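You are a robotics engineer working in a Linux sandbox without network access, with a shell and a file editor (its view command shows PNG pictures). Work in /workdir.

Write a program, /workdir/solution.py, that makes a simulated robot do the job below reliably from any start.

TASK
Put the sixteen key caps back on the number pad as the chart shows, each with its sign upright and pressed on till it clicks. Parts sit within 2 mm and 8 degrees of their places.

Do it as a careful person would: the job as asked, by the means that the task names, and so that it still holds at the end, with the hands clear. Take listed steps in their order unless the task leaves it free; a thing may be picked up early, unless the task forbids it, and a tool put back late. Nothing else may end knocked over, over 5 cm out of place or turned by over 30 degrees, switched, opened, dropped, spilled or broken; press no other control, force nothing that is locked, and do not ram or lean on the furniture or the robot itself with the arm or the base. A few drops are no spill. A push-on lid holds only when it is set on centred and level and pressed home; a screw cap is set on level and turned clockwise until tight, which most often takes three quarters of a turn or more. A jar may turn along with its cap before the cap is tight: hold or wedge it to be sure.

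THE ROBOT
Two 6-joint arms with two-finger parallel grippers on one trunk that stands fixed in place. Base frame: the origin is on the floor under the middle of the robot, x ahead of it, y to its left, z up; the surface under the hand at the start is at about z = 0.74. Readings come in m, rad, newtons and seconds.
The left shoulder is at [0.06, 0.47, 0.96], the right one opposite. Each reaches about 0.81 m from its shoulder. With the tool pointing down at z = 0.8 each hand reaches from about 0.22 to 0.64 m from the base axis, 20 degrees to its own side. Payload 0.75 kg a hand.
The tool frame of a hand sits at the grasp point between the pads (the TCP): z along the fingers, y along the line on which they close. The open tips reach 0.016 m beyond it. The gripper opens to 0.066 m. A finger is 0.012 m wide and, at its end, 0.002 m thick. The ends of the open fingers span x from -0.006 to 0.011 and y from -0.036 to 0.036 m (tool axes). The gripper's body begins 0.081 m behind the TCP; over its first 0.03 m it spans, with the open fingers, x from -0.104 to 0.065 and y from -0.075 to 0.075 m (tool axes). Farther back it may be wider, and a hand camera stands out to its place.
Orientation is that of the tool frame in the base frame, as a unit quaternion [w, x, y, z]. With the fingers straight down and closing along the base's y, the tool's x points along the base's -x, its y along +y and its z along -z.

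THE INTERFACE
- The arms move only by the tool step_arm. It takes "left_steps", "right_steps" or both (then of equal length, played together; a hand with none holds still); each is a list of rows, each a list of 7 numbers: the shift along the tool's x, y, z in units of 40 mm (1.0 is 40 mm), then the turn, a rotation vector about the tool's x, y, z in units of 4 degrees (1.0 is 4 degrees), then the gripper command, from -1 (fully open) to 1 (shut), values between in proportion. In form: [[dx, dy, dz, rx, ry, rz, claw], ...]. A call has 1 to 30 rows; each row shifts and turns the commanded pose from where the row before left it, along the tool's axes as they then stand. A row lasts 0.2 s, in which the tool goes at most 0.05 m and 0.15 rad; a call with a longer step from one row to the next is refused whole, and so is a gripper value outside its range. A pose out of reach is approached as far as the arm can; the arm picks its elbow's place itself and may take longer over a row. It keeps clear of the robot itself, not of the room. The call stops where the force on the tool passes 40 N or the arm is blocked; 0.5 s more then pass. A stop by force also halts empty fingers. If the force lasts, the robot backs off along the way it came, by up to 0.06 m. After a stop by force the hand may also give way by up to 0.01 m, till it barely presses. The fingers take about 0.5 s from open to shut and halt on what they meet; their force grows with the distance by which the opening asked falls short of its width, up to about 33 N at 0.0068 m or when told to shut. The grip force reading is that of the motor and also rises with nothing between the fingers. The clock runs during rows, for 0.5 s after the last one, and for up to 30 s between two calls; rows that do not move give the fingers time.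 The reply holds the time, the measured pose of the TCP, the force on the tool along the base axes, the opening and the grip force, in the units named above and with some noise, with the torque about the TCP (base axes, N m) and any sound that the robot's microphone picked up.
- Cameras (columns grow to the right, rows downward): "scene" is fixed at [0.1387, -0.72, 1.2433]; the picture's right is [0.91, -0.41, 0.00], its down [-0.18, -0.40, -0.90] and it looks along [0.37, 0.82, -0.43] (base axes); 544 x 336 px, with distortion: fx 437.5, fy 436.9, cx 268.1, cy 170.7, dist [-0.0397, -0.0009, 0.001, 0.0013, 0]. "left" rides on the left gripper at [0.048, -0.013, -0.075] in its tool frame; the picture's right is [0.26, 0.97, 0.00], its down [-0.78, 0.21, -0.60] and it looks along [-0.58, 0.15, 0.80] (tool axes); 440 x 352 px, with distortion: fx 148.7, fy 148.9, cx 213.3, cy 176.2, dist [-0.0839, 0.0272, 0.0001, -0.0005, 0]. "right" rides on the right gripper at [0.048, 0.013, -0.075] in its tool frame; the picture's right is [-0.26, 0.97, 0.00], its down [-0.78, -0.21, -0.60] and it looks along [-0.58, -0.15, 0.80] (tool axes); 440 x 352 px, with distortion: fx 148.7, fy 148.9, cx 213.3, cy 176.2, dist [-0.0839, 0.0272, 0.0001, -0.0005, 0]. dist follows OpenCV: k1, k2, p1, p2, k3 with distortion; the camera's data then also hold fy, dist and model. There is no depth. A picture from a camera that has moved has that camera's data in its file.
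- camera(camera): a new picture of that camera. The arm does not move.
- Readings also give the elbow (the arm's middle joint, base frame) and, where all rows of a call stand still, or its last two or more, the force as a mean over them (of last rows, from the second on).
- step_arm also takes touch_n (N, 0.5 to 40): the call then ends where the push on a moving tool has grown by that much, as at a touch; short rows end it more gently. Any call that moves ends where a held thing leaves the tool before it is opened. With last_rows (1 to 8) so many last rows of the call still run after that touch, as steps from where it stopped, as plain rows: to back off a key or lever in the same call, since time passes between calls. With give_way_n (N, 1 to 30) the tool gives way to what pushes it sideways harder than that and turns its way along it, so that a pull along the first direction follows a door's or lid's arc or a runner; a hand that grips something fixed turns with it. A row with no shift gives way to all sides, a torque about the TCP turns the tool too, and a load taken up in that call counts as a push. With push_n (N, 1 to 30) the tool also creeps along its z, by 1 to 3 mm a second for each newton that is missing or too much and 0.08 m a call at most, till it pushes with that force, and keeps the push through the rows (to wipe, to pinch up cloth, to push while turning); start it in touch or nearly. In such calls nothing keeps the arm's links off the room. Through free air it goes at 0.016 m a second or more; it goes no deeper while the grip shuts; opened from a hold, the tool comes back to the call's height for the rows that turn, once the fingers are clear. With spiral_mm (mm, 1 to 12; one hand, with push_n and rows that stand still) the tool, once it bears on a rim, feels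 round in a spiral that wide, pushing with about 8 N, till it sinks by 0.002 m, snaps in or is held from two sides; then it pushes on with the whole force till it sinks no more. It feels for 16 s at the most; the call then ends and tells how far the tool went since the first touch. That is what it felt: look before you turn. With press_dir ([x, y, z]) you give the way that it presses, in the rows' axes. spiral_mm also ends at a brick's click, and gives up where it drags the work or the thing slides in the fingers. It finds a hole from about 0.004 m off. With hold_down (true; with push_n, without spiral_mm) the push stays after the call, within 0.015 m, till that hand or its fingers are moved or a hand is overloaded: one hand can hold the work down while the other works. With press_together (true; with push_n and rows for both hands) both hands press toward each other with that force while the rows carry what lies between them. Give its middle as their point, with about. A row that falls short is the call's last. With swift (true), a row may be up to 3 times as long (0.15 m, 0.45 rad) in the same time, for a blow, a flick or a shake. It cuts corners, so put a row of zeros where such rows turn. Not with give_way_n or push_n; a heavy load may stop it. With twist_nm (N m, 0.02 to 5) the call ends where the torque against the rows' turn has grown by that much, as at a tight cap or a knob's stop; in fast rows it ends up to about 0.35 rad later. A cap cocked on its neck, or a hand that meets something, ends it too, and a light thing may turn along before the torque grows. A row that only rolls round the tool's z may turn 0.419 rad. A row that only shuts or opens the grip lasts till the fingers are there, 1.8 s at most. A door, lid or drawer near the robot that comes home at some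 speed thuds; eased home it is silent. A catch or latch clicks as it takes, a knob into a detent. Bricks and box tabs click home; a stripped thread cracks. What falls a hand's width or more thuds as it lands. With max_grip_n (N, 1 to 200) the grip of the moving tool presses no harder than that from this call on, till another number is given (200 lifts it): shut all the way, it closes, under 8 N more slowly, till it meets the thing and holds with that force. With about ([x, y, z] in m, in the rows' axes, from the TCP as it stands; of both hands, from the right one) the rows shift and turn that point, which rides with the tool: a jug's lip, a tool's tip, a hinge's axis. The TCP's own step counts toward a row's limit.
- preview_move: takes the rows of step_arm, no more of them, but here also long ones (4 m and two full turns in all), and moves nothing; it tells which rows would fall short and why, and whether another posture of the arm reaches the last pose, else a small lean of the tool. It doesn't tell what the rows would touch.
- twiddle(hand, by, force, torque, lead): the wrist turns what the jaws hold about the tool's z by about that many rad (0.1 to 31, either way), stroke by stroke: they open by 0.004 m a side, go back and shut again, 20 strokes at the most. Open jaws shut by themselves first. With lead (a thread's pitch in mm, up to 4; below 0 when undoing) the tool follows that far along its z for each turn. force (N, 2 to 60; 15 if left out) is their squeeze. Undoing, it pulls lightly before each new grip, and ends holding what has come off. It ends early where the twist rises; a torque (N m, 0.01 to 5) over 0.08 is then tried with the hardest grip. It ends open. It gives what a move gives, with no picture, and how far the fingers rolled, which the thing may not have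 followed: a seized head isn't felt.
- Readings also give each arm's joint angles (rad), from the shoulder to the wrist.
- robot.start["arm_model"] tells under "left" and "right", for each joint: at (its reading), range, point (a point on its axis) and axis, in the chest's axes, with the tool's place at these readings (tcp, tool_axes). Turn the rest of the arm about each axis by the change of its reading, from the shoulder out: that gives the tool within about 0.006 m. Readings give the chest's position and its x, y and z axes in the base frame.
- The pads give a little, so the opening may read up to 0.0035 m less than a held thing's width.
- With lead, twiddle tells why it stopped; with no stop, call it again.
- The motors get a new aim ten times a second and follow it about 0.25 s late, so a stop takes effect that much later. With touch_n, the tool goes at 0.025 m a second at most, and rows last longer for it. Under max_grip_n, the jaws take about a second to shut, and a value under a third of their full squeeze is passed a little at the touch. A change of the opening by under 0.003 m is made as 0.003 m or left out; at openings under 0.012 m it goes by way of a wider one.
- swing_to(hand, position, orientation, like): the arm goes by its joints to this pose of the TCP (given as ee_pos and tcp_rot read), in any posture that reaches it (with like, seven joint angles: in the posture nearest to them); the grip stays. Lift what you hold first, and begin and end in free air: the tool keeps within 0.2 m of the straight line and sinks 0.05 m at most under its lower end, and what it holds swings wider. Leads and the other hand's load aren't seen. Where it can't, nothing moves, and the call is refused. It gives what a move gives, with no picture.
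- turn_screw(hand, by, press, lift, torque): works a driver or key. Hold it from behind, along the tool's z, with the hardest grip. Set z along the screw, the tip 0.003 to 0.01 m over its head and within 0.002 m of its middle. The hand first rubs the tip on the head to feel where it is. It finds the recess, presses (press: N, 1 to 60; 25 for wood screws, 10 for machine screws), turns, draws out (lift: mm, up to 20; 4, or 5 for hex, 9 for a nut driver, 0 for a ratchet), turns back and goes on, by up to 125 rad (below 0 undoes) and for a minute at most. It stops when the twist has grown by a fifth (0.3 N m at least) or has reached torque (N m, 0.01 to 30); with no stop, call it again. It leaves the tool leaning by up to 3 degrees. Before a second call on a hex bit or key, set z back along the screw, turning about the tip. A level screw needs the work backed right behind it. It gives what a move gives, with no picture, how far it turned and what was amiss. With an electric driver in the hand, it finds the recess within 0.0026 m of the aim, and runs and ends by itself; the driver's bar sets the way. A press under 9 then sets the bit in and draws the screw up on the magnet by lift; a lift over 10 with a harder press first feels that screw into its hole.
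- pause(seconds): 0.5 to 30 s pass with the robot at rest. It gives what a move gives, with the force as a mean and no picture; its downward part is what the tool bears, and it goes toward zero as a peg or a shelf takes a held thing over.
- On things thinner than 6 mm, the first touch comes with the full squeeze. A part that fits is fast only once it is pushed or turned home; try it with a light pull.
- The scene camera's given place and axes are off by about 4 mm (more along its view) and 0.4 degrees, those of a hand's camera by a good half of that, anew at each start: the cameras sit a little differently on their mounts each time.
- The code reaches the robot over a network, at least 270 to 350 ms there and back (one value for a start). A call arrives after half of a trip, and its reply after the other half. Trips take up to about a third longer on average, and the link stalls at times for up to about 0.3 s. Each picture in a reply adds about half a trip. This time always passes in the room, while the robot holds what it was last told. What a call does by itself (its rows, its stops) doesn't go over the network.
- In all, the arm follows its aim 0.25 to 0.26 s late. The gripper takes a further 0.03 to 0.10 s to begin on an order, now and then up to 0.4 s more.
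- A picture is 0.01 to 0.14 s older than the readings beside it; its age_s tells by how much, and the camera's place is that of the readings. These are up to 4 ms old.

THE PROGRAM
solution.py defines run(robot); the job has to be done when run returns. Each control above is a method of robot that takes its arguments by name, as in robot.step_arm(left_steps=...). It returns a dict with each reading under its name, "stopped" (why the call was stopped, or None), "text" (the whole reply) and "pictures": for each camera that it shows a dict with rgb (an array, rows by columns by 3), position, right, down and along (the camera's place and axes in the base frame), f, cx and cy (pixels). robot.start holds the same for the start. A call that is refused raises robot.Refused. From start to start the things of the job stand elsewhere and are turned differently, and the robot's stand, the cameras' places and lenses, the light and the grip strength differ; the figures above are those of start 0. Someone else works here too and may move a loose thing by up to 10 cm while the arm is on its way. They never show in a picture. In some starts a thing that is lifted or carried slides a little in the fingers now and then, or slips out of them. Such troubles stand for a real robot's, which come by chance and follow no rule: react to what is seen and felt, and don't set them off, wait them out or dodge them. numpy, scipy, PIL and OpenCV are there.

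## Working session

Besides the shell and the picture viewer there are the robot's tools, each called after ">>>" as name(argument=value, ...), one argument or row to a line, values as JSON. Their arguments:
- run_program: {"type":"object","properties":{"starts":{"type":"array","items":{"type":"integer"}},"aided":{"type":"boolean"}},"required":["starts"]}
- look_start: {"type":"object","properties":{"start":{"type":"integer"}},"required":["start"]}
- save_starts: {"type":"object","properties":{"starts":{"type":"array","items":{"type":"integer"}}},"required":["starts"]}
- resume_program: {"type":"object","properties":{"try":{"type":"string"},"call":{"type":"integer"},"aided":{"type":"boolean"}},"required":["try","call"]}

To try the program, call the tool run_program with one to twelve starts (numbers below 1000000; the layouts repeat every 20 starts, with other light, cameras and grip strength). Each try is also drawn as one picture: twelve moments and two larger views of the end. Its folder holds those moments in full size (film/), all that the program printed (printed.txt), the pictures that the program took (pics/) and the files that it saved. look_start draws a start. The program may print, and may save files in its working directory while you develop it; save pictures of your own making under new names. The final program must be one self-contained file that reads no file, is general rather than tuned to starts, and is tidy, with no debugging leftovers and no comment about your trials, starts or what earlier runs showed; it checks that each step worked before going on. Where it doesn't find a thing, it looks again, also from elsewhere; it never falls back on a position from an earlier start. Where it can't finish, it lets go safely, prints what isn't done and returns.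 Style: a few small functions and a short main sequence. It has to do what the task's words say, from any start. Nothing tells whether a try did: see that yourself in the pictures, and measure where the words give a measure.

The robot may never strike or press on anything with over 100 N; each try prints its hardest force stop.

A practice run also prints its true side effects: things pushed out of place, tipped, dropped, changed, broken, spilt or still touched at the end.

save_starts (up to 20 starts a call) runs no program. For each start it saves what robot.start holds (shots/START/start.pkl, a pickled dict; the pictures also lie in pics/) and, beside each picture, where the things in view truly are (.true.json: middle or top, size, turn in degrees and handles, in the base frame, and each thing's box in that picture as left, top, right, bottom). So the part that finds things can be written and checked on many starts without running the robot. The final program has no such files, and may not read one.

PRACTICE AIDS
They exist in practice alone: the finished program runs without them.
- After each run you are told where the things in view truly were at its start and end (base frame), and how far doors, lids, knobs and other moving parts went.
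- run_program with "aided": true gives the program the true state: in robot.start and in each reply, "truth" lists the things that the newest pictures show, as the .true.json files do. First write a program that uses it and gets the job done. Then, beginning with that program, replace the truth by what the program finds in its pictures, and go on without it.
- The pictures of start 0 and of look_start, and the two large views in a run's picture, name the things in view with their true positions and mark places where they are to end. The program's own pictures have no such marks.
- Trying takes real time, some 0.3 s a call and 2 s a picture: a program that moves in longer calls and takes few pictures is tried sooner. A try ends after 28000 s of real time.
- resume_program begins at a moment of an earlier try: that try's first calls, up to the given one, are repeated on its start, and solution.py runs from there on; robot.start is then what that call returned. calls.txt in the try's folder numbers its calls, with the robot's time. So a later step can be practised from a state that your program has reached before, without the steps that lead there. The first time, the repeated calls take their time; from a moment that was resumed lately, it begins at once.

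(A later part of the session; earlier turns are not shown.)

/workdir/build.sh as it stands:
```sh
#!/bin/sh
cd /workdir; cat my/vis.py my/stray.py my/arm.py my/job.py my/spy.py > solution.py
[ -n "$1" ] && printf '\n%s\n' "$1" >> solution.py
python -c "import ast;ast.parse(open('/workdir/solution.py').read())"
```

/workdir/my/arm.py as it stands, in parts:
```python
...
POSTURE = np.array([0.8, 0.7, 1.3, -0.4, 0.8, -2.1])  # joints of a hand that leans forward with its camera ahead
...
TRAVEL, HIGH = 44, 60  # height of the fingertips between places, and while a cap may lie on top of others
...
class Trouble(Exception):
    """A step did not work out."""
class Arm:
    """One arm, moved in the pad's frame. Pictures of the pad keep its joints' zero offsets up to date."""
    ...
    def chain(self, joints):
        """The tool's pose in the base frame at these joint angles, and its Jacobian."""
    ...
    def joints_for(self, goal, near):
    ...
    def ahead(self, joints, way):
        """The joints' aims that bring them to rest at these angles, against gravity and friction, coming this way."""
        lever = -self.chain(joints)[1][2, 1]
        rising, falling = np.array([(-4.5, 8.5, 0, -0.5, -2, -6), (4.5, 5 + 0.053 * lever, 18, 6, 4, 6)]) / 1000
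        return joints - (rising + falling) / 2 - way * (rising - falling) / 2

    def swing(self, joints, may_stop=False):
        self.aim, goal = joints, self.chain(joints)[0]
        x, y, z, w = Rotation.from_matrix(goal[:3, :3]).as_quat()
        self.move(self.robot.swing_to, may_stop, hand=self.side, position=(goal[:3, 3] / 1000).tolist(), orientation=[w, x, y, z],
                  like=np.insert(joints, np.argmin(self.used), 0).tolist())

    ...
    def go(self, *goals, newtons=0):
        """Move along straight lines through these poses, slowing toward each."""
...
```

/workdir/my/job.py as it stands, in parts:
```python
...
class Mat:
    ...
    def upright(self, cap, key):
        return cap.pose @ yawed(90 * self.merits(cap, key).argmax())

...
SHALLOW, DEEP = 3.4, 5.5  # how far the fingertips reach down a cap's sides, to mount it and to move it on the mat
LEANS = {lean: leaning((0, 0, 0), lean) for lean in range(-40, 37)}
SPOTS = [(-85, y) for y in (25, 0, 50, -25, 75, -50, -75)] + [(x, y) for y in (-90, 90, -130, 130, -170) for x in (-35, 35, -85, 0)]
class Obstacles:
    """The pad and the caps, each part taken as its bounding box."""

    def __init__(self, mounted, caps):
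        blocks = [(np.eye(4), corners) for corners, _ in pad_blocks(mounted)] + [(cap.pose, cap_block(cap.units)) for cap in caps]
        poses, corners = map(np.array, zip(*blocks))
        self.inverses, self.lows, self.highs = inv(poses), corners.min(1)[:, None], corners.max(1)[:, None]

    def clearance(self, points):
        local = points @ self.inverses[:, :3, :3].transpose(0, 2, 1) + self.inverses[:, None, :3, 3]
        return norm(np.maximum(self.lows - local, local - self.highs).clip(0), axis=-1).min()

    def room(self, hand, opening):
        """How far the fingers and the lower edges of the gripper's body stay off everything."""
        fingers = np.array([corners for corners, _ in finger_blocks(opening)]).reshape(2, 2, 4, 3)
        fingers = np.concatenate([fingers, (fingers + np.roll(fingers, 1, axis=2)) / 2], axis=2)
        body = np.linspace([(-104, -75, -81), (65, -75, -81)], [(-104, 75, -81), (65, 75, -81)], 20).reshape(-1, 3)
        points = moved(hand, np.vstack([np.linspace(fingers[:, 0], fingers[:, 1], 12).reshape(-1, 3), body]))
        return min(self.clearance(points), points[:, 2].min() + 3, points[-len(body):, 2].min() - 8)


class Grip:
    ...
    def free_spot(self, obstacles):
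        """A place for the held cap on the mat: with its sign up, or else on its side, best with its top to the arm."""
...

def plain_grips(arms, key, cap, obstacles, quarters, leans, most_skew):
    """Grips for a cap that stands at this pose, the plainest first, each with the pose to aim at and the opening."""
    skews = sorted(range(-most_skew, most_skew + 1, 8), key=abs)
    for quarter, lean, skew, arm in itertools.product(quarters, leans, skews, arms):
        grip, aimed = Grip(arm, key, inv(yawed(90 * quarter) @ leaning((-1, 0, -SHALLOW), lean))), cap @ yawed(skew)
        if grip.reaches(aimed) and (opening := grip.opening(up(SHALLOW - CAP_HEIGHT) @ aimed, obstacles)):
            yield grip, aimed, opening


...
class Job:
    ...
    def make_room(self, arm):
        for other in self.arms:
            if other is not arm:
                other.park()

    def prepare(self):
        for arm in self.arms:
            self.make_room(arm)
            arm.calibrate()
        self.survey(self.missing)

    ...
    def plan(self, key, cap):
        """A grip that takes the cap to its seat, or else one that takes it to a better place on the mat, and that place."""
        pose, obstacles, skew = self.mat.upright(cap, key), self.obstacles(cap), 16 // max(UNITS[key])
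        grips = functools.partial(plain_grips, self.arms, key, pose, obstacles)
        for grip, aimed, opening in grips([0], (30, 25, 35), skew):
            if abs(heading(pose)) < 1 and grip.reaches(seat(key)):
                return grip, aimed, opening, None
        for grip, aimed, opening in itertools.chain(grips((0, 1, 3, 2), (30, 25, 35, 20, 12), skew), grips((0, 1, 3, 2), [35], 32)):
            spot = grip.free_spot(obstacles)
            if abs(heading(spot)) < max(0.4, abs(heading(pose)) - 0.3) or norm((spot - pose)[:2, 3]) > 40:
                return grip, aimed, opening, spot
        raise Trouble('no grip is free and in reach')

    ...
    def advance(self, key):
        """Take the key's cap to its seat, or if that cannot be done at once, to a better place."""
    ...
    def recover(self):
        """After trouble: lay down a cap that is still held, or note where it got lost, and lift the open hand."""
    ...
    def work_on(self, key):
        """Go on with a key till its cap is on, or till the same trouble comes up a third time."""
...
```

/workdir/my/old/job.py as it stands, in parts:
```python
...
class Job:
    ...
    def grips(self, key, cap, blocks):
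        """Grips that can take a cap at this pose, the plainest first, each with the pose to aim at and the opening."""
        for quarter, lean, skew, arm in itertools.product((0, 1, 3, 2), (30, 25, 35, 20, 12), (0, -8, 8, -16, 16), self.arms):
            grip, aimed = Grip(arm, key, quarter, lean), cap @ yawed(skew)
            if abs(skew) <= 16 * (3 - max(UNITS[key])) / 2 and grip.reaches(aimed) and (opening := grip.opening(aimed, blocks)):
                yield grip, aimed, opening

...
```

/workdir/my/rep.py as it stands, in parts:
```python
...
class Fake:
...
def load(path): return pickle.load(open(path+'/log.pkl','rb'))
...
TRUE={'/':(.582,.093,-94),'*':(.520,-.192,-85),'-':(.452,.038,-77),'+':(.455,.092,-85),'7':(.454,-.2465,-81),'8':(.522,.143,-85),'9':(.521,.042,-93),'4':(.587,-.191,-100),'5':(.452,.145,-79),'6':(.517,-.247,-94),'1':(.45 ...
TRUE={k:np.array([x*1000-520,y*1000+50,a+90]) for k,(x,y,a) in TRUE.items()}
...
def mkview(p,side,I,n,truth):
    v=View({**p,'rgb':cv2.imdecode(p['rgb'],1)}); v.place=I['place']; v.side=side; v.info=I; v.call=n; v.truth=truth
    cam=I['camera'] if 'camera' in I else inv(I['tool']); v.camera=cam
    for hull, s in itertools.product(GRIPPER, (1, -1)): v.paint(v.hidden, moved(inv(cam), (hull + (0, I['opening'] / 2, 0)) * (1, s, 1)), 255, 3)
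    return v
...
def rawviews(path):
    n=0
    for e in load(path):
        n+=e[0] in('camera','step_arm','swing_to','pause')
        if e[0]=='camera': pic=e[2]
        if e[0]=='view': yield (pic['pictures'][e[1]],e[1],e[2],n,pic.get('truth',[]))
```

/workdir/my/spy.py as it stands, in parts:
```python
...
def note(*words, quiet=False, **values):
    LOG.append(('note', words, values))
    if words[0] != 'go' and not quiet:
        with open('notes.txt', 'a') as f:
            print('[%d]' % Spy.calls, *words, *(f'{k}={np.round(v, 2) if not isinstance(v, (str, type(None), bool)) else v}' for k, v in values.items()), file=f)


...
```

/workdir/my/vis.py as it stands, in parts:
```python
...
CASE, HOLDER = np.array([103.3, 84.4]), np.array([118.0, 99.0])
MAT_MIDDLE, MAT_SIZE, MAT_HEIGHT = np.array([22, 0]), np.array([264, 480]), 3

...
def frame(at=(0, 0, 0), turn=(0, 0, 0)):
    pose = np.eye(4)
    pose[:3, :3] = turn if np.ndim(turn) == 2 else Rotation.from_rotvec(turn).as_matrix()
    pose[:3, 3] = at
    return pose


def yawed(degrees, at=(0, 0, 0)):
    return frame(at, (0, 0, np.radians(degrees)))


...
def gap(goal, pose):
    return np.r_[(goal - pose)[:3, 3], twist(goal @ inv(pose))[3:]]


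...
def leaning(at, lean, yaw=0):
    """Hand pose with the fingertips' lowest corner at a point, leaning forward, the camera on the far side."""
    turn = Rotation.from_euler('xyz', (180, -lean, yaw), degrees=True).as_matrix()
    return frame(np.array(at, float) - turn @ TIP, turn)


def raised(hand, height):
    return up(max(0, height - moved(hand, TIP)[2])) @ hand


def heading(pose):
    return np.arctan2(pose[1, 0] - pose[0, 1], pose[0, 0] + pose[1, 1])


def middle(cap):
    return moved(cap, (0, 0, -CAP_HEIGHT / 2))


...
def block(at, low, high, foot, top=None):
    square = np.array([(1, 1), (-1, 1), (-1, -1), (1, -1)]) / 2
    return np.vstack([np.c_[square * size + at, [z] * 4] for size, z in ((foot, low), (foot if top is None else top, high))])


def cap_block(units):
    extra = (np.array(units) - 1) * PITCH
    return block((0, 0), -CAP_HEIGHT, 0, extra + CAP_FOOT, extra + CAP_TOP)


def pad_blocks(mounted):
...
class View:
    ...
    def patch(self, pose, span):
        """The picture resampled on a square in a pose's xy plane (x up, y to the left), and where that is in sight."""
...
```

```bash
cd /workdir; sed -n 1,60p runs/028_start21/notes.txt | cut -c1-220; sed -n 15,75p runs/028_start21/calls.txt | cut -c1-160
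```

```text
[3] fingers d=[ 2.74  0.96  0.01  0.14  0.   -0.31] fit=0.97
[3] pad w=[521.61 -54.91 747.33  -1.16   0.53   0.28] fit=0.95
[6] fingers d=[ 0.16  1.41  2.    0.04 -0.01 -0.09] fit=0.98
[6] pad w=[518.9  -39.56 740.92  -2.11   2.24   2.67] fit=0.99
[9] survey -100 -130 2 * 6 1 3 7 6
[11] survey -35 -140 2 * 6 1 3 7 Enter 4 8
[14] survey -100 130 2 * 6 1 3 7 Enter 4 8 9 0 + 5 - 14
[16] survey -35 140 2 * 6 1 3 7 Enter 4 8 9 0 + 5 - Del / 16
[18] cap / d=[-0.47 -0.31  0.    0.    0.   -0.45] at=[ 62.03 142.54  10.     0.     0.    -3.15] fit=0.88 score=[0.97 0.16 0.97 0.16] arm=left spot=[-85.  25.  10.  -0.  -0.   0.]
[20] shut opening=0.0 before=[-1.62 -1.68 -0.86] tip=[-1.78 -1.34 -0.93] width=18.0
[20] TROUBLE / the fingers do not hold the cap
[33] cap / d=[ 0.38 -0.78  0.    0.    0.    0.38] at=[121.84 124.12  10.     0.     0.     6.21] fit=1.0 score=[0.98 0.16 0.98 0.16] arm=left spot=[-85.  25.  10.  -0.   0.   0.]
[41] shut opening=0.2 before=[-0.15 -1.92  0.9 ] tip=[ 0.29 -2.22  1.66] width=18.0
[41] TROUBLE / the fingers do not hold the cap
[52] TROUBLE / no grip is free and in reach
[52] TROUBLE / no grip is free and in reach
[52] TROUBLE / no grip is free and in reach
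[55] cap * d=[-0.37  0.67  0.    0.    0.   -0.82] at=[  -0.17 -141.32   10.      0.      0.      3.66] fit=0.95 score=[0.97 0.61 0.23 0.58] arm=right spot=None
[56] touch tip=[  -0.82 -139.61    0.15] F=4.3
[60] shut opening=15.0 before=[-0.19  0.02 -0.23] tip=[-0.11 -0.07 -0.32] width=18.0
[62] held ahead=0.22 score=0.9300000071525574 opening=15.0
[64] DROP * at=[ 17.42 -75.95  44.48] speed=52.09
[64] TROUBLE * dropped on purpose
[80] cap * d=[ 0.14 -0.13  0.    0.    0.    0.12] at=[ 38.72 -58.78  10.     0.     0.   145.01] fit=0.98 score=[0.23 0.6  0.97 0.61] arm=right spot=[ -35. -170.   10.   -0.    0.   -0.]
[84] shut opening=16.2 before=[ 0.05 -0.26 -1.35] tip=[ 0.1  -0.59 -0.74] width=18.0
[87] down at=[ 1.74  1.5   0.08  0.24 -0.42 -0.25] F=3.3 opening=16.0
[93] cap * d=[-0.35 -0.13  0.    0.    0.   -0.41] at=[ -32.88 -169.29   10.      0.      0.      0.93] fit=0.98 score=[0.95 0.63 0.32 0.67] arm=right spot=None
[94] touch tip=[ -32.5  -166.88   -0.17] F=1.2
[98] shut opening=15.0 before=[-0.53  0.48 -0.49] tip=[-0.43  0.71 -0.48] width=18.0
[100] held ahead=-0.11 score=0.9399999976158142 opening=15.0
[103] held ahead=-0.11 score=0.9300000071525574 opening=14.3
[104] land * at=[-0.54  0.17 31.73] F=1.6
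[106] pressed * at=[-0.25  0.06 29.55] F=-1.3 clicked=True
[110] seated * d=[-0.13 -0.16 -0.01 -0.01 -0.01 -1.26] fit=1.0 score=[0.98 0.61 0.23 0.6 ]
[112] cap - d=[-1.64 -0.21  0.    0.    0.   -0.74] at=[-68.09  87.87  10.     0.     0.    12.24] fit=0.95 score=[0.91 0.83 0.76 0.83] arm=right spot=None
[113] touch tip=[-69.49  89.03  -0.02] F=6.5
[116] shut opening=14.8 before=[ 0.3  -0.07 -0.43] tip=[ 0.63 -0.82 -0.52] width=18.0
[118] held ahead=-0.44 score=0.7900000214576721 opening=14.8
[121] held ahead=0.0 score=0.7099999785423279 opening=14.3
[122] land - at=[ 0.07  0.14 32.47] F=3.2
[124] pressed - at=[-0.42 -0.17 29.85] F=-0.9 clicked=True
[128] seated - d=[-0.1  -0.03 -0.01  0.01  0.02  0.18] fit=1.0 score=[0.81 0.72 0.54 0.72]
[130] cap 7 d=[ 0.46 -0.25  0.    0.    0.   -0.65] at=[ -65.6  -195.76   10.      0.      0.      8.36] fit=1.0 score=[ 0.96 -0.12  0.66 -0.11] arm=right spot=None
[131] touch tip=[ -66.03 -193.62   -0.17] F=3.5
[135] shut opening=15.1 before=[-0.32 -0.46 -0.58] tip=[-0.27  0.49 -0.55] width=18.0
[137] held ahead=0.56 score=0.9200000166893005 opening=15.1
[139] DROP 7 at=[ -36.01 -112.46   44.  ] speed=34.54
[139] TROUBLE 7 dropped on purpose
[153] cap 7 d=[0.08 0.24 0.   0.   0.   0.07] at=[ -36.21 -120.2    10.      0.      0.      5.79] fit=1.0 score=[ 0.97 -0.14  0.69 -0.12] arm=right spot=None
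[154] touch tip=[ -36.   -118.99    0.74] F=5.4
[160] shut opening=14.8 before=[ 0.68 -0.8   0.09] tip=[ 0.48 -0.95  0.11] width=18.0
[162] held ahead=-0.11 score=0.9300000071525574 opening=14.8
[165] held ahead=0.11 score=0.9300000071525574 opening=14.3
[166] land 7 at=[ 0.52  0.03 32.08] F=1.6
[168] pressed 7 at=[ 0.1  -0.17 29.64] F=-1.0 clicked=True
[172] seated 7 d=[ 0.01 -0.01  0.    0.   -0.   -0.13] fit=1.0 score=[ 0.98 -0.13  0.67 -0.13]
[175] cap 8 d=[-0.3   0.11  0.    0.    0.   -0.74] at=[  3.85 192.61  10.     0.     0.     3.95] fit=0.98 score=[0.97 0.44 0.93 0.45] arm=left spot=[-85.  25.  10.  -0.  -0.   0.]
[177] shut opening=16.0 before=[ 0.29 -0.66  0.45] tip=[ 0.54 -0.83  0.66] width=18.0
[179] down at=[ 0.7   2.19 -0.9  -0.02  0.01  0.03] F=5.3 opening=16.0
[186] cap 8 d=[-0.   -0.18  0.    0.    0.    0.43] at=[-83.49  26.99  10.     0.     0.     1.26] fit=1.0 score=[0.97 0.42 0.93 0.43] arm=right spot=None
15 31.0 s step_arm
16 31.3 s camera
17 38.1 s step_arm
18 38.4 s camera
19 42.4 s step_arm
20 45.1 s step_arm
21 46.4 s step_arm
22 47.9 s step_arm
23 49.5 s step_arm
24 51.2 s step_arm
25 51.5 s camera
26 53.4 s step_arm
27 53.8 s camera
28 55.7 s step_arm
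29 56.0 s camera
30 58.3 s step_arm
31 58.6 s camera
32 72.4 s step_arm
33 72.7 s camera
34 85.2 s step_arm
35 86.2 s swing_to
36 87.3 s swing_to
37 88.3 s swing_to
38 89.4 s swing_to
39 90.5 s swing_to
40 91.6 s swing_to
41 94.4 s step_arm
42 95.6 s step_arm
43 97.1 s step_arm
44 98.8 s step_arm
45 101.0 s step_arm
46 101.3 s camera
47 104.6 s step_arm
48 104.9 s camera
49 106.7 s step_arm
50 107.0 s camera
51 109.1 s step_arm
52 109.4 s camera
53 143.6 s step_arm
54 146.3 s step_arm
55 146.7 s camera
56 149.4 s step_arm
57 150.8 s step_arm
58 151.8 s swing_to
59 152.9 s swing_to
60 155.5 s step_arm
61 157.0 s step_arm
62 157.3 s camera
63 159.1 s step_arm
64 160.9 s step_arm
65 162.0 s swing_to
66 167.2 s step_arm
67 168.6 s step_arm
68 169.9 s step_arm
69 171.9 s step_arm
70 172.3 s camera
71 174.6 s step_arm
72 175.0 s camera
73 176.8 s step_arm
74 177.0 s camera
75 179.1 s step_arm
```

View /workdir/runs/028_start21/film.png

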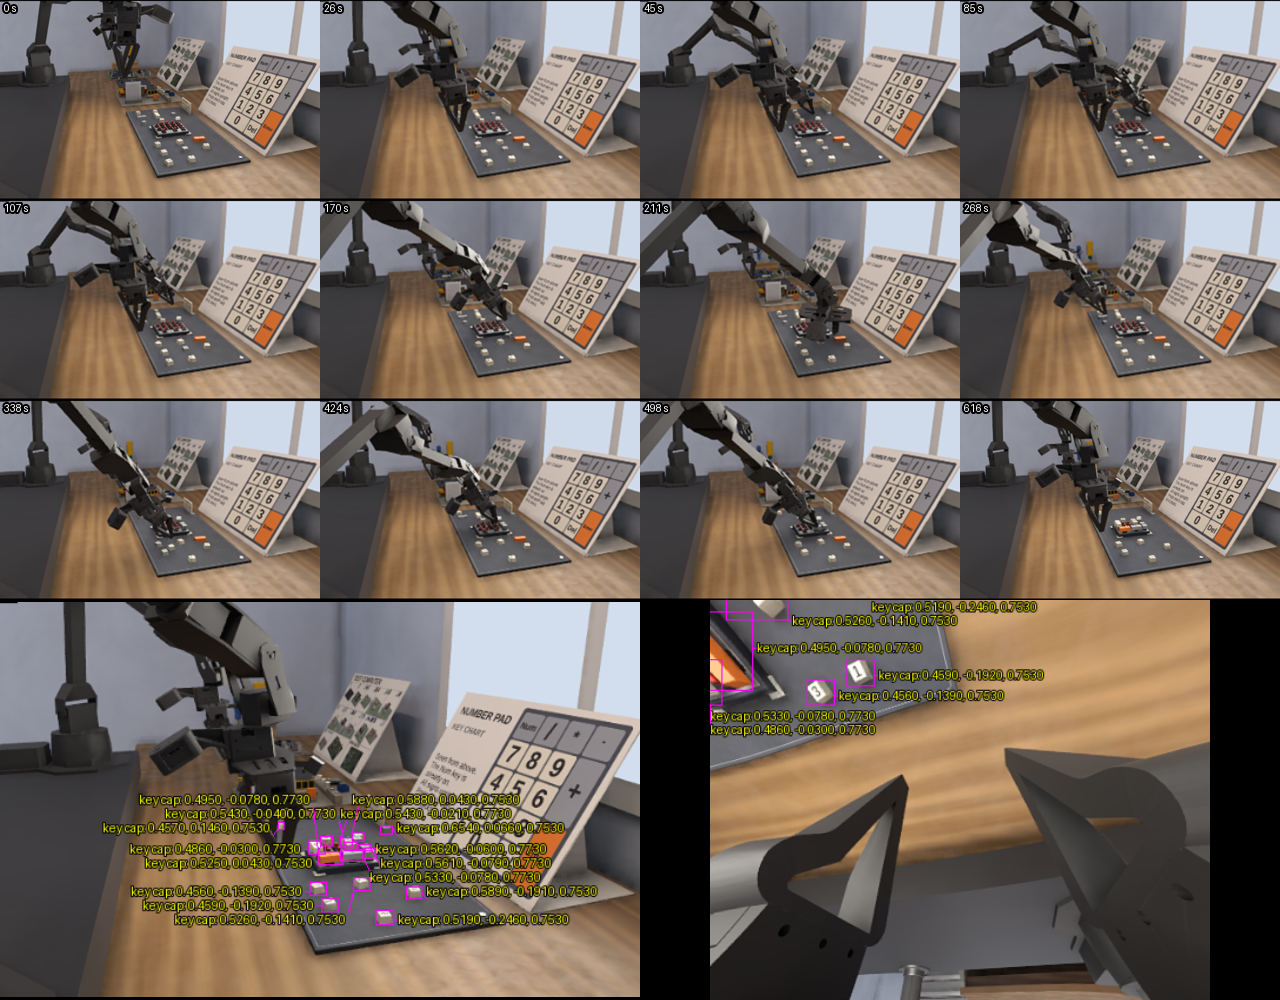

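```bash
cd /workdir/my; cat > t40.py <<'E'
from rep import *
L=load(sys.argv[1]); a,b=int(sys.argv[2]),int(sys.argv[3]); n=0
np.set_printoptions(precision=2,suppress=True,linewidth=220)
for e in L:
    call=e[0] in('camera','step_arm','swing_to','pause'); n+=call
    if a<=n<=b:
        if call and e[0]!='camera':
            s=e[1].get('hand') or ('left' if 'left_steps' in e[1] else 'right'); r=e[2]
            print(n,e[0],s,len(e[1].get(s+'_steps',[])),'t',r['time'],'pos',np.array(r[s+'_ee_pos'])*1000,'F',r[s+'_contact_force'],'q',np.array(r[s+'_joint angles']),r['stopped'],r.get('heard'))
        elif e[0]=='camera':
            print(n,'camera',[ (np.round(np.array(t.get('middle',[0,0,0]))*1000).tolist()) for t in e[2].get('truth',[]) if t.get('middle',[0])[0]>0.56 and t['middle'][1]>0])
        elif e[0]=='note': print('    ',*e[1],{k:(np.round(v,2) if not isinstance(v,(str,type(None))) else v) for k,v in e[2].items() if k in('d','fit','miss','n','opening','at')})
E
python t40.py ../runs/028_start21 17 52; ls ../runs/028_start21/pics | head -40
```

```text
17 step_arm left 5 t 38.1 pos [561.6 101.7 803.1] F [-6.4, 4.5, 1.2] q [ 0.73  0.89  0.    1.11 -0.42  0.78 -2.15] None None
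     go left {'miss': array([ 1.75, -0.84,  0.86])}
18 camera []
     pad {'d': array([ 0.06,  0.96,  0.39, -0.45, -0.34, -0.01]), 'fit': np.float64(0.88), 'n': np.int64(85)}
     cap / {'d': array([-0.47, -0.31,  0.  ,  0.  ,  0.  , -0.45]), 'at': array([ 62.03, 142.54,  10.  ,   0.  ,   0.  ,  -3.15]), 'fit': np.float64(0.88)}
19 step_arm left 5 t 42.4 pos [573.7  99.1 763.8] F [-6.5, 5.8, 2.2] q [ 0.71  1.    0.    1.03 -0.42  0.74 -2.16] None None
     go left {'miss': array([1.61, 1.66, 0.86])}
20 step_arm left 2 t 45.1 pos [573.5  99.4 763.7] F [0.5, -0.2, 0.3] q [ 0.71  1.    0.    1.03 -0.42  0.74 -2.16] None None
     shut {'opening': np.float64(0.0)}
     TROUBLE / the fingers do not hold the cap {}
21 step_arm left 2 t 46.4 pos [573.6  99.4 763.8] F [0.1, 0.0, -0.2] q [ 0.71  1.    0.    1.03 -0.42  0.74 -2.16] None None
22 step_arm left 2 t 47.9 pos [573.2 100.1 763.8] F [-1.9, 2.3, -0.4] q [ 0.71  1.    0.    1.03 -0.42  0.74 -2.16] None None
23 step_arm left 4 t 49.5 pos [571.5 100.2 818.3] F [-1.2, -0.4, -2.2] q [ 0.71  0.9   0.    1.03 -0.37  0.84 -2.23] None None
     go left {'miss': array([ 1.32, -0.83,  1.8 ])}
24 step_arm left 4 t 51.2 pos [521.   54.4 818.1] F [-5.4, 6.4, 0.2] q [ 0.84  0.9   0.    1.03 -0.45  0.91 -2.01] None None
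     go left {'miss': array([-0.55, -1.  ,  1.21])}
25 camera []
     pad {'d': array([ 0.31,  0.43,  0.58,  0.03, -0.13,  0.16]), 'fit': np.float64(0.91), 'n': np.int64(163)}
26 step_arm left 4 t 53.4 pos [578.7  78.7 817.4] F [-7.2, 6.6, 0.5] q [ 0.74  1.    0.    0.82 -0.38  0.96 -2.19] None None
     go left {'miss': array([ 1.98, -0.51,  2.71])}
27 camera []
     pad {'d': array([0., 0., 0., 0., 0., 0.]), 'fit': np.float64(0.0), 'n': np.int64(163)}
28 step_arm left 4 t 55.7 pos [580.6 118.6 819.2] F [7.8, -5.9, -2.1] q [ 0.69  0.89  0.    1.05 -0.4   0.84 -2.18] None None
     go left {'miss': array([0.17, 0.1 , 1.1 ])}
29 camera []
     pad {'d': array([0., 0., 0., 0., 0., 0.]), 'fit': np.float64(0.0), 'n': np.int64(163)}
30 step_arm left 6 t 58.3 pos [521.3 145.  819.2] F [5.7, -4.1, -1.7] q [ 0.72  0.68  0.    1.46 -0.52  0.68 -1.99] None None
     go left {'miss': array([-0.71, -0.33,  1.01])}
31 camera []
     pad {'d': array([-0.37,  0.22,  0.5 , -0.18,  0.26,  0.15]), 'fit': np.float64(0.95), 'n': np.int64(176)}
32 step_arm left 8 t 72.4 pos [622.6  90.2 802.8] F [-7.2, 6.0, 1.0] q [ 0.64  1.02  0.    0.88 -0.24  0.68 -2.61] None None
     go left {'miss': array([ 1.37, -0.43,  2.58])}
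33 camera []
     pad {'d': array([0., 0., 0., 0., 0., 0.]), 'fit': np.float64(0.0), 'n': np.int64(28)}
     cap / {'d': array([ 0.38, -0.78,  0.  ,  0.  ,  0.  ,  0.38]), 'at': array([121.84, 124.12,  10.  ,   0.  ,   0.  ,   6.21]), 'fit': np.float64(1.0)}
34 step_arm left 5 t 85.2 pos [630.4  81.8 761.7] F [-11.2, 5.9, 2.5] q [ 0.64  1.16  0.    0.74 -0.25  0.69 -2.6 ] None None
     go left {'miss': array([5.09, 3.59, 4.19])}
35 swing_to left 0 t 86.2 pos [630.5  79.6 762.6] F [-3.0, -2.0, -3.7] q [ 0.65  1.16  0.    0.74 -0.26  0.68 -2.59] None None
     go nudge {'miss': array([5.14, 5.84, 3.21])}
36 swing_to left 0 t 87.3 pos [630.7  79.9 765.2] F [4.5, -7.8, -3.4] q [ 0.65  1.16  0.    0.74 -0.26  0.68 -2.58] None None
     go nudge {'miss': array([4.86, 5.53, 0.63])}
37 swing_to left 0 t 88.3 pos [630.5  81.8 764.3] F [-12.7, 4.4, 0.6] q [ 0.65  1.16  0.    0.74 -0.27  0.69 -2.58] None None
     go nudge {'miss': array([5.06, 3.53, 1.51])}
38 swing_to left 0 t 89.4 pos [633.5  82.4 765.6] F [-9.0, 0.6, 0.6] q [ 0.64  1.16  0.    0.74 -0.27  0.68 -2.58] None None
     go nudge {'miss': array([1.92, 3.11, 0.09])}
39 swing_to left 0 t 90.5 pos [635.7  89.5 764.5] F [-6.9, 1.4, 1.1] q [ 0.64  1.16  0.    0.74 -0.28  0.69 -2.58] None None
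     go nudge {'miss': array([-0.35, -4.37,  1.15])}
40 swing_to left 0 t 91.6 pos [635.1  83.7 766.5] F [-6.8, 4.0, 1.3] q [ 0.64  1.16  0.    0.74 -0.28  0.67 -2.57] None None
     go nudge {'miss': array([ 0.15,  1.92, -0.9 ])}
41 step_arm left 2 t 94.4 pos [635.5  83.4 767.2] F [2.2, -1.7, -0.6] q [ 0.64  1.16  0.    0.74 -0.29  0.67 -2.57] None None
     shut {'opening': np.float64(0.2)}
     TROUBLE / the fingers do not hold the cap {}
42 step_arm left 2 t 95.6 pos [635.5  83.4 767.1] F [3.5, -1.8, -0.8] q [ 0.64  1.16  0.    0.74 -0.29  0.67 -2.57] None None
43 step_arm left 2 t 97.1 pos [635.8  83.8 767.2] F [2.9, -2.4, 0.0] q [ 0.64  1.16  0.    0.74 -0.29  0.67 -2.57] None None
44 step_arm left 4 t 98.8 pos [634.9  84.  818. ] F [0.3, 0.4, -3.5] q [ 0.64  1.06  0.    0.74 -0.26  0.76 -2.62] None None
     go left {'miss': array([ 0.47, -0.82,  2.92])}
45 step_arm left 6 t 101.0 pos [578.3  35.4 816.1] F [-7.5, 8.7, 0.9] q [ 0.81  1.16  0.    0.56 -0.46  1.05 -2.12] None None
     go left {'miss': array([ 0.61, -0.94,  2.6 ])}
46 camera []
     pad {'d': array([ 4.05, -0.39,  0.98, -0.73, -0.12, -0.52]), 'fit': np.float64(0.98), 'n': np.int64(161)}
47 step_arm left 7 t 104.6 pos [581.9 125.2 819.4] F [7.6, -5.8, -2.4] q [ 0.67  0.87  0.    1.09 -0.4   0.81 -2.19] None None
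     go left {'miss': array([0.54, 0.09, 1.41])}
48 camera []
     pad {'d': array([0., 0., 0., 0., 0., 0.]), 'fit': np.float64(0.0), 'n': np.int64(161)}
49 step_arm left 4 t 106.7 pos [553.4  81.7 818.6] F [-6.0, 6.1, 1.5] q [ 0.77  0.9   0.    1.02 -0.43  0.88 -2.1 ] None None
     go left {'miss': array([-0.65, -1.8 ,  1.73])}
50 camera []
     pad {'d': array([0., 0., 0., 0., 0., 0.]), 'fit': np.float64(0.0), 'n': np.int64(161)}
51 step_arm left 5 t 109.1 pos [592.4  79.9 818.1] F [-7.6, 6.5, 0.7] q [ 0.72  1.05  0.    0.73 -0.36  0.99 -2.22] None None
     go left {'miss': array([ 0.95, -0.71,  2.64])}
52 camera []
     pad {'d': array([0., 0., 0., 0., 0., 0.]), 'fit': np.float64(0.0), 'n': np.int64(161)}
     TROUBLE / no grip is free and in reach {}
     TROUBLE / no grip is free and in reach {}
     TROUBLE / no grip is free and in reach {}
000_left.json
000_left.png
000_right.json
000_right.png
000_scene.json
000_scene.png
004_right.json
004_right.png
008_left.json
008_left.png
012_right.json
012_right.png
014_right.json
014_right.png
018_left.json
018_left.png
021_left.json
021_left.png
024_left.json
024_left.png
033_left.json
033_left.png
035_left.json
035_left.png
037_left.json
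037_left.png
040_left.json
040_left.png
043_left.json
043_left.png
060_left.json
060_left.png
062_left.json
062_left.png
065_left.json
065_left.png
067_left.json
067_left.png
071_right.json
071_right.png
```

```bash
cd /workdir/my; cat > t41.py <<'E'
from rep import *
L=load('../runs/028_start21'); n=0; ims=[]
for e in L:
    call=e[0] in('camera','step_arm','swing_to','pause'); n+=call
    if e[0]=='camera' and n in (18,27,33,52):
        print(n,[t for t in e[2].get('truth',[])][:2] if not isinstance(e[2].get('truth'),dict) else e[2]['truth'])
        ims.append(cv2.imdecode(e[2]['pictures']['left']['rgb'],1)[...,::-1])
    if call and 33<=n<=42 and e[0]!='camera': print(n,e[2]['left_joint angles'],e[2]['left_moment'],e[2]['left_opening'], np.round(e[1].get('like',[0]),3), [ (t['middle'] if 'middle' in t else t) for t in e[2].get('truth',[])][:1])
f=cv2.imread('../runs/028_start21/film/03_85s.png'); print(f.shape)
top=np.hstack(ims[:3]); 
f=cv2.resize(f[f.shape[0]//8:f.shape[0]*7//8,f.shape[1]//5:f.shape[1]*4//5],(880,660),interpolation=cv2.INTER_CUBIC)
bot=np.hstack([f,np.vstack([ims[3],np.zeros((308,440,3),np.uint8)])])
cv2.imwrite('a.png',np.vstack([top,bot]))
E
python t41.py
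```

```text
18 [{'name': 'key cap', 'centre': [0.582, 0.093, 0.753], 'size': [0.018, 0.018, 0.01], 'yaw': -94.0, 'tilt': 0, 'foot_top_z': [0.748, 0.758]}, {'name': 'key cap', 'centre': [0.52, -0.192, 0.753], 'size': [0.018, 0.018, 0.01], 'yaw': -85.0, 'tilt': 0, 'foot_top_z': [0.748, 0.758]}]
27 [{'name': 'key cap', 'centre': [0.642, 0.076, 0.753], 'size': [0.018, 0.018, 0.01], 'yaw': -84.0, 'tilt': 0, 'foot_top_z': [0.748, 0.758]}, {'name': 'key cap', 'centre': [0.52, -0.192, 0.753], 'size': [0.018, 0.018, 0.01], 'yaw': -85.0, 'tilt': 0, 'foot_top_z': [0.748, 0.758]}]
33 [{'name': 'key cap', 'centre': [0.642, 0.076, 0.753], 'size': [0.018, 0.018, 0.01], 'yaw': -84.0, 'tilt': 0, 'foot_top_z': [0.748, 0.758]}, {'name': 'key cap', 'centre': [0.52, -0.192, 0.753], 'size': [0.018, 0.018, 0.01], 'yaw': -85.0, 'tilt': 0, 'foot_top_z': [0.748, 0.758]}]
34 [0.642, 1.161, 0.0, 0.74, -0.25, 0.686, -2.599] [0.04, 0.08, 0.04] 0.0328 [0] [{'name': 'key cap', 'centre': [0.642, 0.076, 0.753], 'size': [0.018, 0.018, 0.01], 'yaw': -84.0, 'tilt': 0, 'foot_top_z': [0.748, 0.758]}]
35 [0.648, 1.161, 0.0, 0.738, -0.262, 0.682, -2.594] [-0.06, -0.03, 0.07] 0.0326 [ 0.63  1.11  0.    0.72 -0.27  0.67 -2.6 ] [{'name': 'key cap', 'centre': [0.642, 0.075, 0.753], 'size': [0.018, 0.018, 0.01], 'yaw': -86.0, 'tilt': 0, 'foot_top_z': [0.748, 0.758]}]
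36 [0.648, 1.157, 0.0, 0.74, -0.264, 0.684, -2.583] [-0.08, 0.02, 0.05] 0.0326 [ 0.62  1.11  0.    0.73 -0.27  0.69 -2.59] [{'name': 'key cap', 'centre': [0.642, 0.075, 0.753], 'size': [0.018, 0.018, 0.01], 'yaw': -86.0, 'tilt': 0, 'foot_top_z': [0.748, 0.758]}]
37 [0.646, 1.155, 0.0, 0.744, -0.265, 0.688, -2.585] [-0.03, 0.07, 0.14] 0.0326 [ 0.61  1.13  0.    0.72 -0.28  0.68 -2.59] [{'name': 'key cap', 'centre': [0.642, 0.075, 0.753], 'size': [0.018, 0.018, 0.01], 'yaw': -86.0, 'tilt': 0, 'foot_top_z': [0.748, 0.758]}]
38 [0.642, 1.155, 0.0, 0.742, -0.271, 0.677, -2.585] [0.05, 0.09, 0.1] 0.0326 [ 0.6   1.13  0.    0.72 -0.29  0.67 -2.59] [{'name': 'key cap', 'centre': [0.644, 0.074, 0.753], 'size': [0.018, 0.018, 0.01], 'yaw': -86.0, 'tilt': 0, 'foot_top_z': [0.748, 0.758]}]
39 [0.635, 1.155, 0.0, 0.744, -0.283, 0.689, -2.578] [-0.06, 0.02, 0.06] 0.0326 [ 0.59  1.13  0.    0.73 -0.29  0.68 -2.58] [{'name': 'key cap', 'centre': [0.646, 0.074, 0.753], 'size': [0.018, 0.018, 0.01], 'yaw': -86.0, 'tilt': 0, 'foot_top_z': [0.748, 0.758]}]
40 [0.642, 1.155, 0.0, 0.744, -0.284, 0.672, -2.573] [0.0, -0.01, -0.02] 0.033 [ 0.64  1.13  0.    0.72 -0.28  0.67 -2.58] [{'name': 'key cap', 'centre': [0.646, 0.074, 0.753], 'size': [0.018, 0.018, 0.01], 'yaw': -86.0, 'tilt': 0, 'foot_top_z': [0.748, 0.758]}]
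41 [0.644, 1.155, 0.0, 0.744, -0.291, 0.67, -2.573] [0.0, 0.07, -0.02] 0.0002 [0] [{'name': 'key cap', 'centre': [0.654, 0.066, 0.753], 'size': [0.018, 0.018, 0.01], 'yaw': -89.0, 'tilt': 0, 'foot_top_z': [0.748, 0.758]}]
42 [0.644, 1.155, 0.0, 0.744, -0.291, 0.67, -2.573] [0.01, -0.01, -0.01] 0.0002 [0] [{'name': 'key cap', 'centre': [0.654, 0.066, 0.753], 'size': [0.018, 0.018, 0.01], 'yaw': -89.0, 'tilt': 0, 'foot_top_z': [0.748, 0.758]}]
52 [{'name': 'key cap', 'centre': [0.654, 0.066, 0.753], 'size': [0.018, 0.018, 0.01], 'yaw': -89.0, 'tilt': 0, 'foot_top_z': [0.748, 0.758]}, {'name': 'key cap', 'centre': [0.522, -0.191, 0.753], 'size': [0.018, 0.018, 0.01], 'yaw': -86.0, 'tilt': 0, 'foot_top_z': [0.748, 0.758]}]
(400, 640, 3)
```

View /workdir/my/a.png

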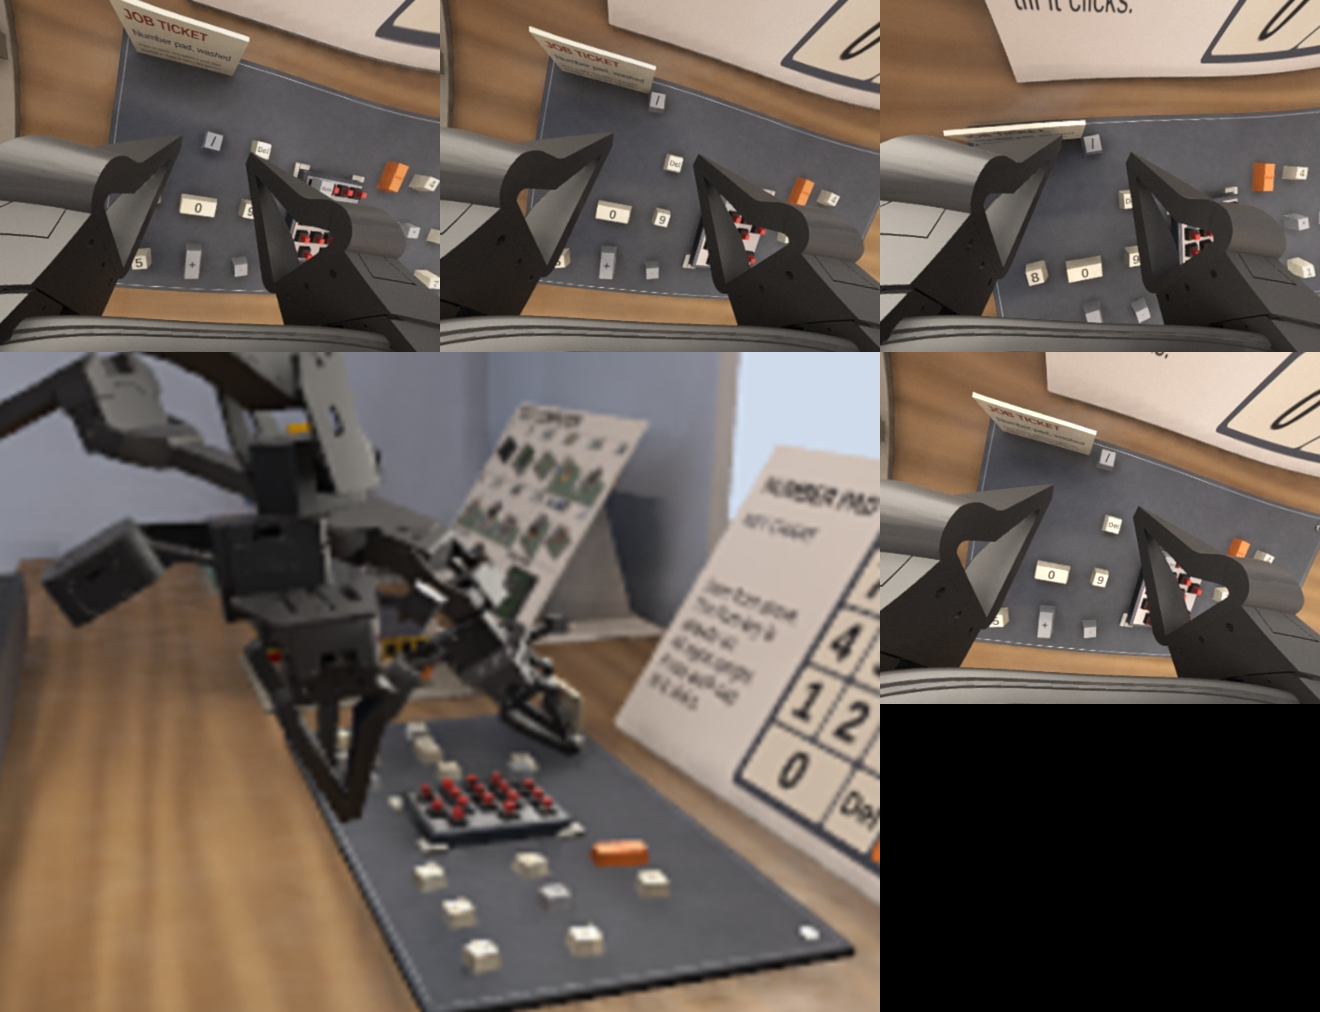

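```bash
cd /workdir/my; cat > t42.py <<'E'
from rep import *
vs=[mkview(*v) for v in rawviews('../runs/028_start21') if v[3] in (16,18,25,27,29,31,33)]
span=np.arange(-80,81,0.4)
rows=[]
for z in (0,):
  row=[]
  for v in vs:
    im,_=v.patch(frame((110,170,z)),span); im=im.clip(0,255).astype(np.uint8)[...,::-1].copy()
    for x in range(40,190,10):
        r=int((80-(x-110))/0.4); cv2.line(im,(0,r),(8,r),(0,255,0)); 
        if x%20==0: cv2.putText(im,str(x),(10,r+4),0,.35,(0,255,0))
    for y in range(100,250,10):
        c=int((80-(y-170))/0.4); cv2.line(im,(c,0),(c,8),(0,255,0))
        if y%20==0: cv2.putText(im,str(y),(c-10,20),0,.35,(0,255,0))
    cv2.putText(im,'%d cam %s'%(v.call,np.round(v.place[:3,3])),(50,390),0,.45,(0,255,255))
    row.append(im)
  rows=[np.hstack(row[1:4]),np.hstack(row[4:7])]
cv2.imwrite('a.png',np.vstack(rows))
E
python t42.py
```

```text
(no output)
```

View /workdir/my/a.png

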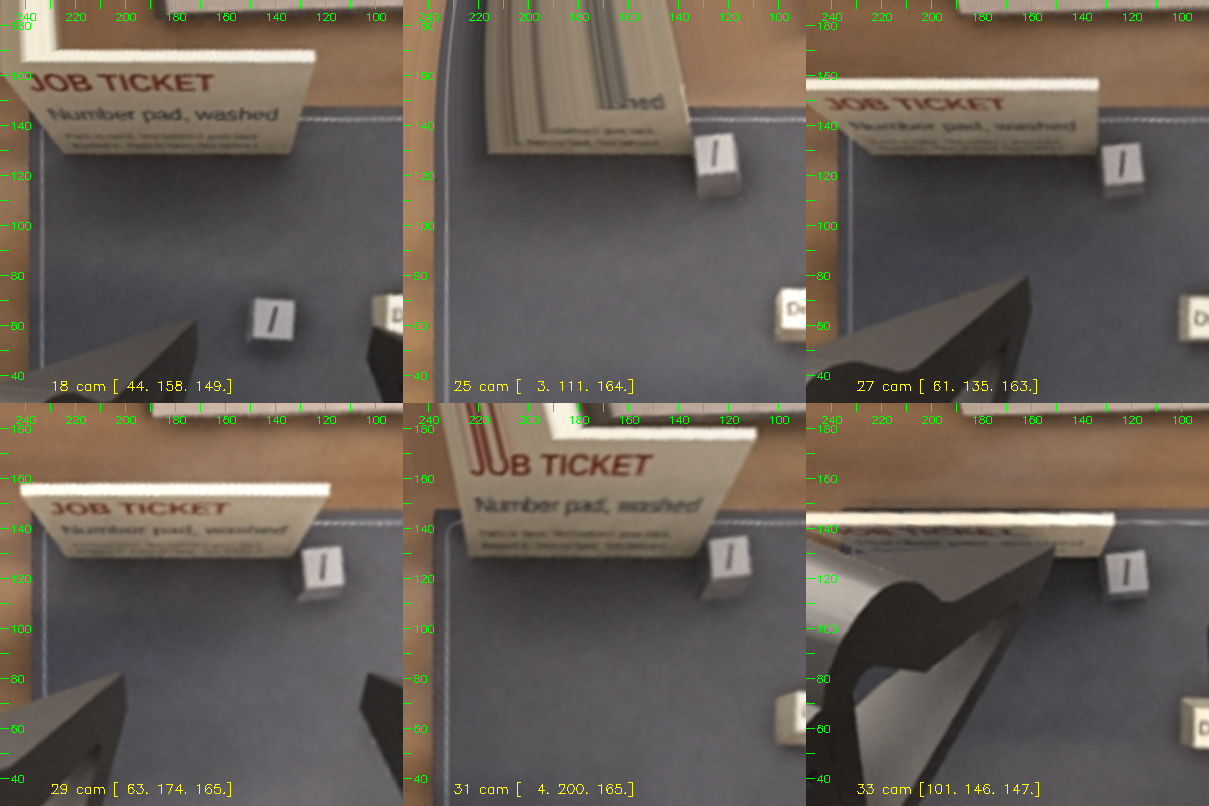

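```bash
cd /workdir/my; cat > t43.py <<'E'
from rep import *
L=load('../runs/028_start31'); R=Fake(L[0][2]); del L
arms=[Arm(R,'right'),Arm(R,'left')]
for a in arms: a.pad=frame((520,-50,748))
def q2(a,g):
    try: j=a.joints_for(g,POSTURE)
    except Trouble: return 9
    return j[1] if j[2]>0.4 else 9
rng=np.random.default_rng(0)
for key in ('/','Del','Enter','4','9'):
    out=[]
    for n in range(60):
        x,y,h=TRUE[key]; d=rng.uniform(30,75); a=np.radians(rng.uniform(-35,35)+(-39 if y>0 else 35)); x+=d*np.cos(a); y+=d*np.sin(a); h+=rng.uniform(-10,10)
        if x>138 or (x>117 and y>122) or (abs(x)<70 and abs(y)<60): continue
        row=[]
        for short,lean,sk in ((1,35,16),(7,37,16),(7,37,24),(9,38,32)):
            row.append(min(q2(arm,yawed(h+w,(x,y,0))@leaning((-short,0,4.5),lean)) for arm in arms for w in (-sk,sk)))
        out.append(row)
    out=np.array(out); print(key,len(out),[(out<m).mean(0).round(2).tolist() for m in (1.16,1.19,1.215)])
E
python t43.py
```

```text
/ 54 [[0.61, 0.8, 0.94, 1.0], [0.74, 0.89, 1.0, 1.0], [0.8, 0.98, 1.0, 1.0]]
Del 60 [[0.0, 0.05, 0.22, 0.42], [0.0, 0.15, 0.35, 0.5], [0.02, 0.25, 0.43, 0.58]]
Enter 60 [[0.98, 1.0, 1.0, 1.0], [1.0, 1.0, 1.0, 1.0], [1.0, 1.0, 1.0, 1.0]]
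4 58 [[1.0, 1.0, 1.0, 1.0], [1.0, 1.0, 1.0, 1.0], [1.0, 1.0, 1.0, 1.0]]
9 32 [[1.0, 1.0, 1.0, 1.0], [1.0, 1.0, 1.0, 1.0], [1.0, 1.0, 1.0, 1.0]]
```

```bash
cd /workdir/my; python - <<'E'
def sub(f,a,b):
    s=open(f).read(); assert s.count(a)==1,(f,a,s.count(a)); open(f,'w').write(s.replace(a,b))
sub('vis.py',"MAT_MIDDLE, MAT_SIZE, MAT_HEIGHT = np.array([22, 0]), np.array([264, 480]), 3","MAT_MIDDLE, MAT_SIZE, MAT_HEIGHT = np.array([19, 0]), np.array([258, 480]), 3\nTICKET_MIDDLE, TICKET_SIZE, TICKET_HEIGHT = (130.5, 179), (3, 90), 44  # the card that is fixed upright on the mat")
sub('job.py','''    """The pad and the caps, each part taken as its bounding box."""

    def __init__(self, mounted, caps):
        blocks = [(np.eye(4), corners) for corners, _ in pad_blocks(mounted)] + [(cap.pose, cap_block(cap.units)) for cap in caps]
''','''    """The pad, the ticket and the caps, each part taken as its bounding box."""

    def __init__(self, mounted, caps):
        fixed = [corners for corners, _ in pad_blocks(mounted)] + [block(TICKET_MIDDLE, 0, TICKET_HEIGHT, TICKET_SIZE)]
        blocks = [(np.eye(4), corners) for corners in fixed] + [(cap.pose, cap_block(cap.units)) for cap in caps]
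''')
sub('job.py',"range(-40, 37)}","range(-40, 38)}")
sub('job.py','''def plain_grips(arms, key, cap, obstacles, quarters, leans, most_skew):
    """Grips for a cap that stands at this pose, the plainest first, each with the pose to aim at and the opening."""
''','''def plain_grips(arms, key, cap, obstacles, quarters, leans, most_skew, short=1):
    """Grips for a cap that stands at this pose, the plainest first, each with the pose to aim at and the opening.

    The fingers come from one of the quarters, may be askew to the cap, and stop so far short of its middle.
    """
''')
sub('job.py',"leaning((-1, 0, -SHALLOW), lean))), cap @","leaning((-short, 0, -SHALLOW), lean))), cap @")
sub('job.py','''        for grip, aimed, opening in itertools.chain(grips((0, 1, 3, 2), (30, 25, 35, 20, 12), skew), grips((0, 1, 3, 2), [35], 32)):
''','''        stretched = grips((0, 1, 3, 2), [37], 24, short=7)
        for grip, aimed, opening in itertools.chain(grips((0, 1, 3, 2), (30, 25, 35, 20, 12), skew), stretched):
''')
E
cat > exp1.py <<'E'

def main(robot):
    job = Job(robot)
    job.prepare()
    arm = job.arms[1]
    job.make_room(arm)
    arm.go(raised(arm.pose, HIGH))
    for x in (60, 70, 80, 85, 90, 95, 100):
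        goal = leaning((x, 50, 25), 37, -24)
        try:
            q = arm.joints_for(goal, POSTURE)
            arm.go(raised(goal, 45), goal)
            note('limit', x, want=q * 1000, aim=arm.aim * 1000, got=arm.joints * 1000, miss=gap(goal, arm.pose)[:3])
            arm.swing(arm.ahead(q, np.sign(q - arm.joints)))
            note('swing', x, want=q * 1000, aim=arm.aim * 1000, got=arm.joints * 1000, miss=gap(goal, arm.pose)[:3])
            arm.swing(q + (0, 0.02, 0, 0, 0, 0)) if x >= 85 else None
            note('swing+', x, want=q * 1000, aim=arm.aim * 1000, got=arm.joints * 1000, miss=gap(goal, arm.pose)[:3])
        except Trouble as e:
            note('limit', x, str(e))
    arm.go(leaning((40, 100, 60), 30))
    normal = Job.plan
    for key, skew in (('/', -24), ('Del', -24), ('0', -24), ('Enter', 24), ('4', 24), ('9', -16), ('*', 24), ('8', -24)):
        def forced(self, key, cap):
            pose, obstacles = self.mat.upright(cap, key), self.obstacles(cap)
            for grip, aimed, opening in plain_grips(self.arms, key, pose, obstacles, [0], [37], 24, short=7):
                if abs(np.degrees(heading(aimed) - heading(pose)) - skew) < 1:
                    return grip, aimed, opening, grip.free_spot(obstacles)
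            raise Trouble('no forced grip')
        Job.plan = forced
        try:
            job.advance(key)
        except Trouble as e:
            note('TROUBLE', key, str(e))
            job.recover()
        Job.plan = normal
        job.work_on(key)
E
cd ..; ./build.sh "$(cat my/exp1.py)"
```

```text
(no output)
```

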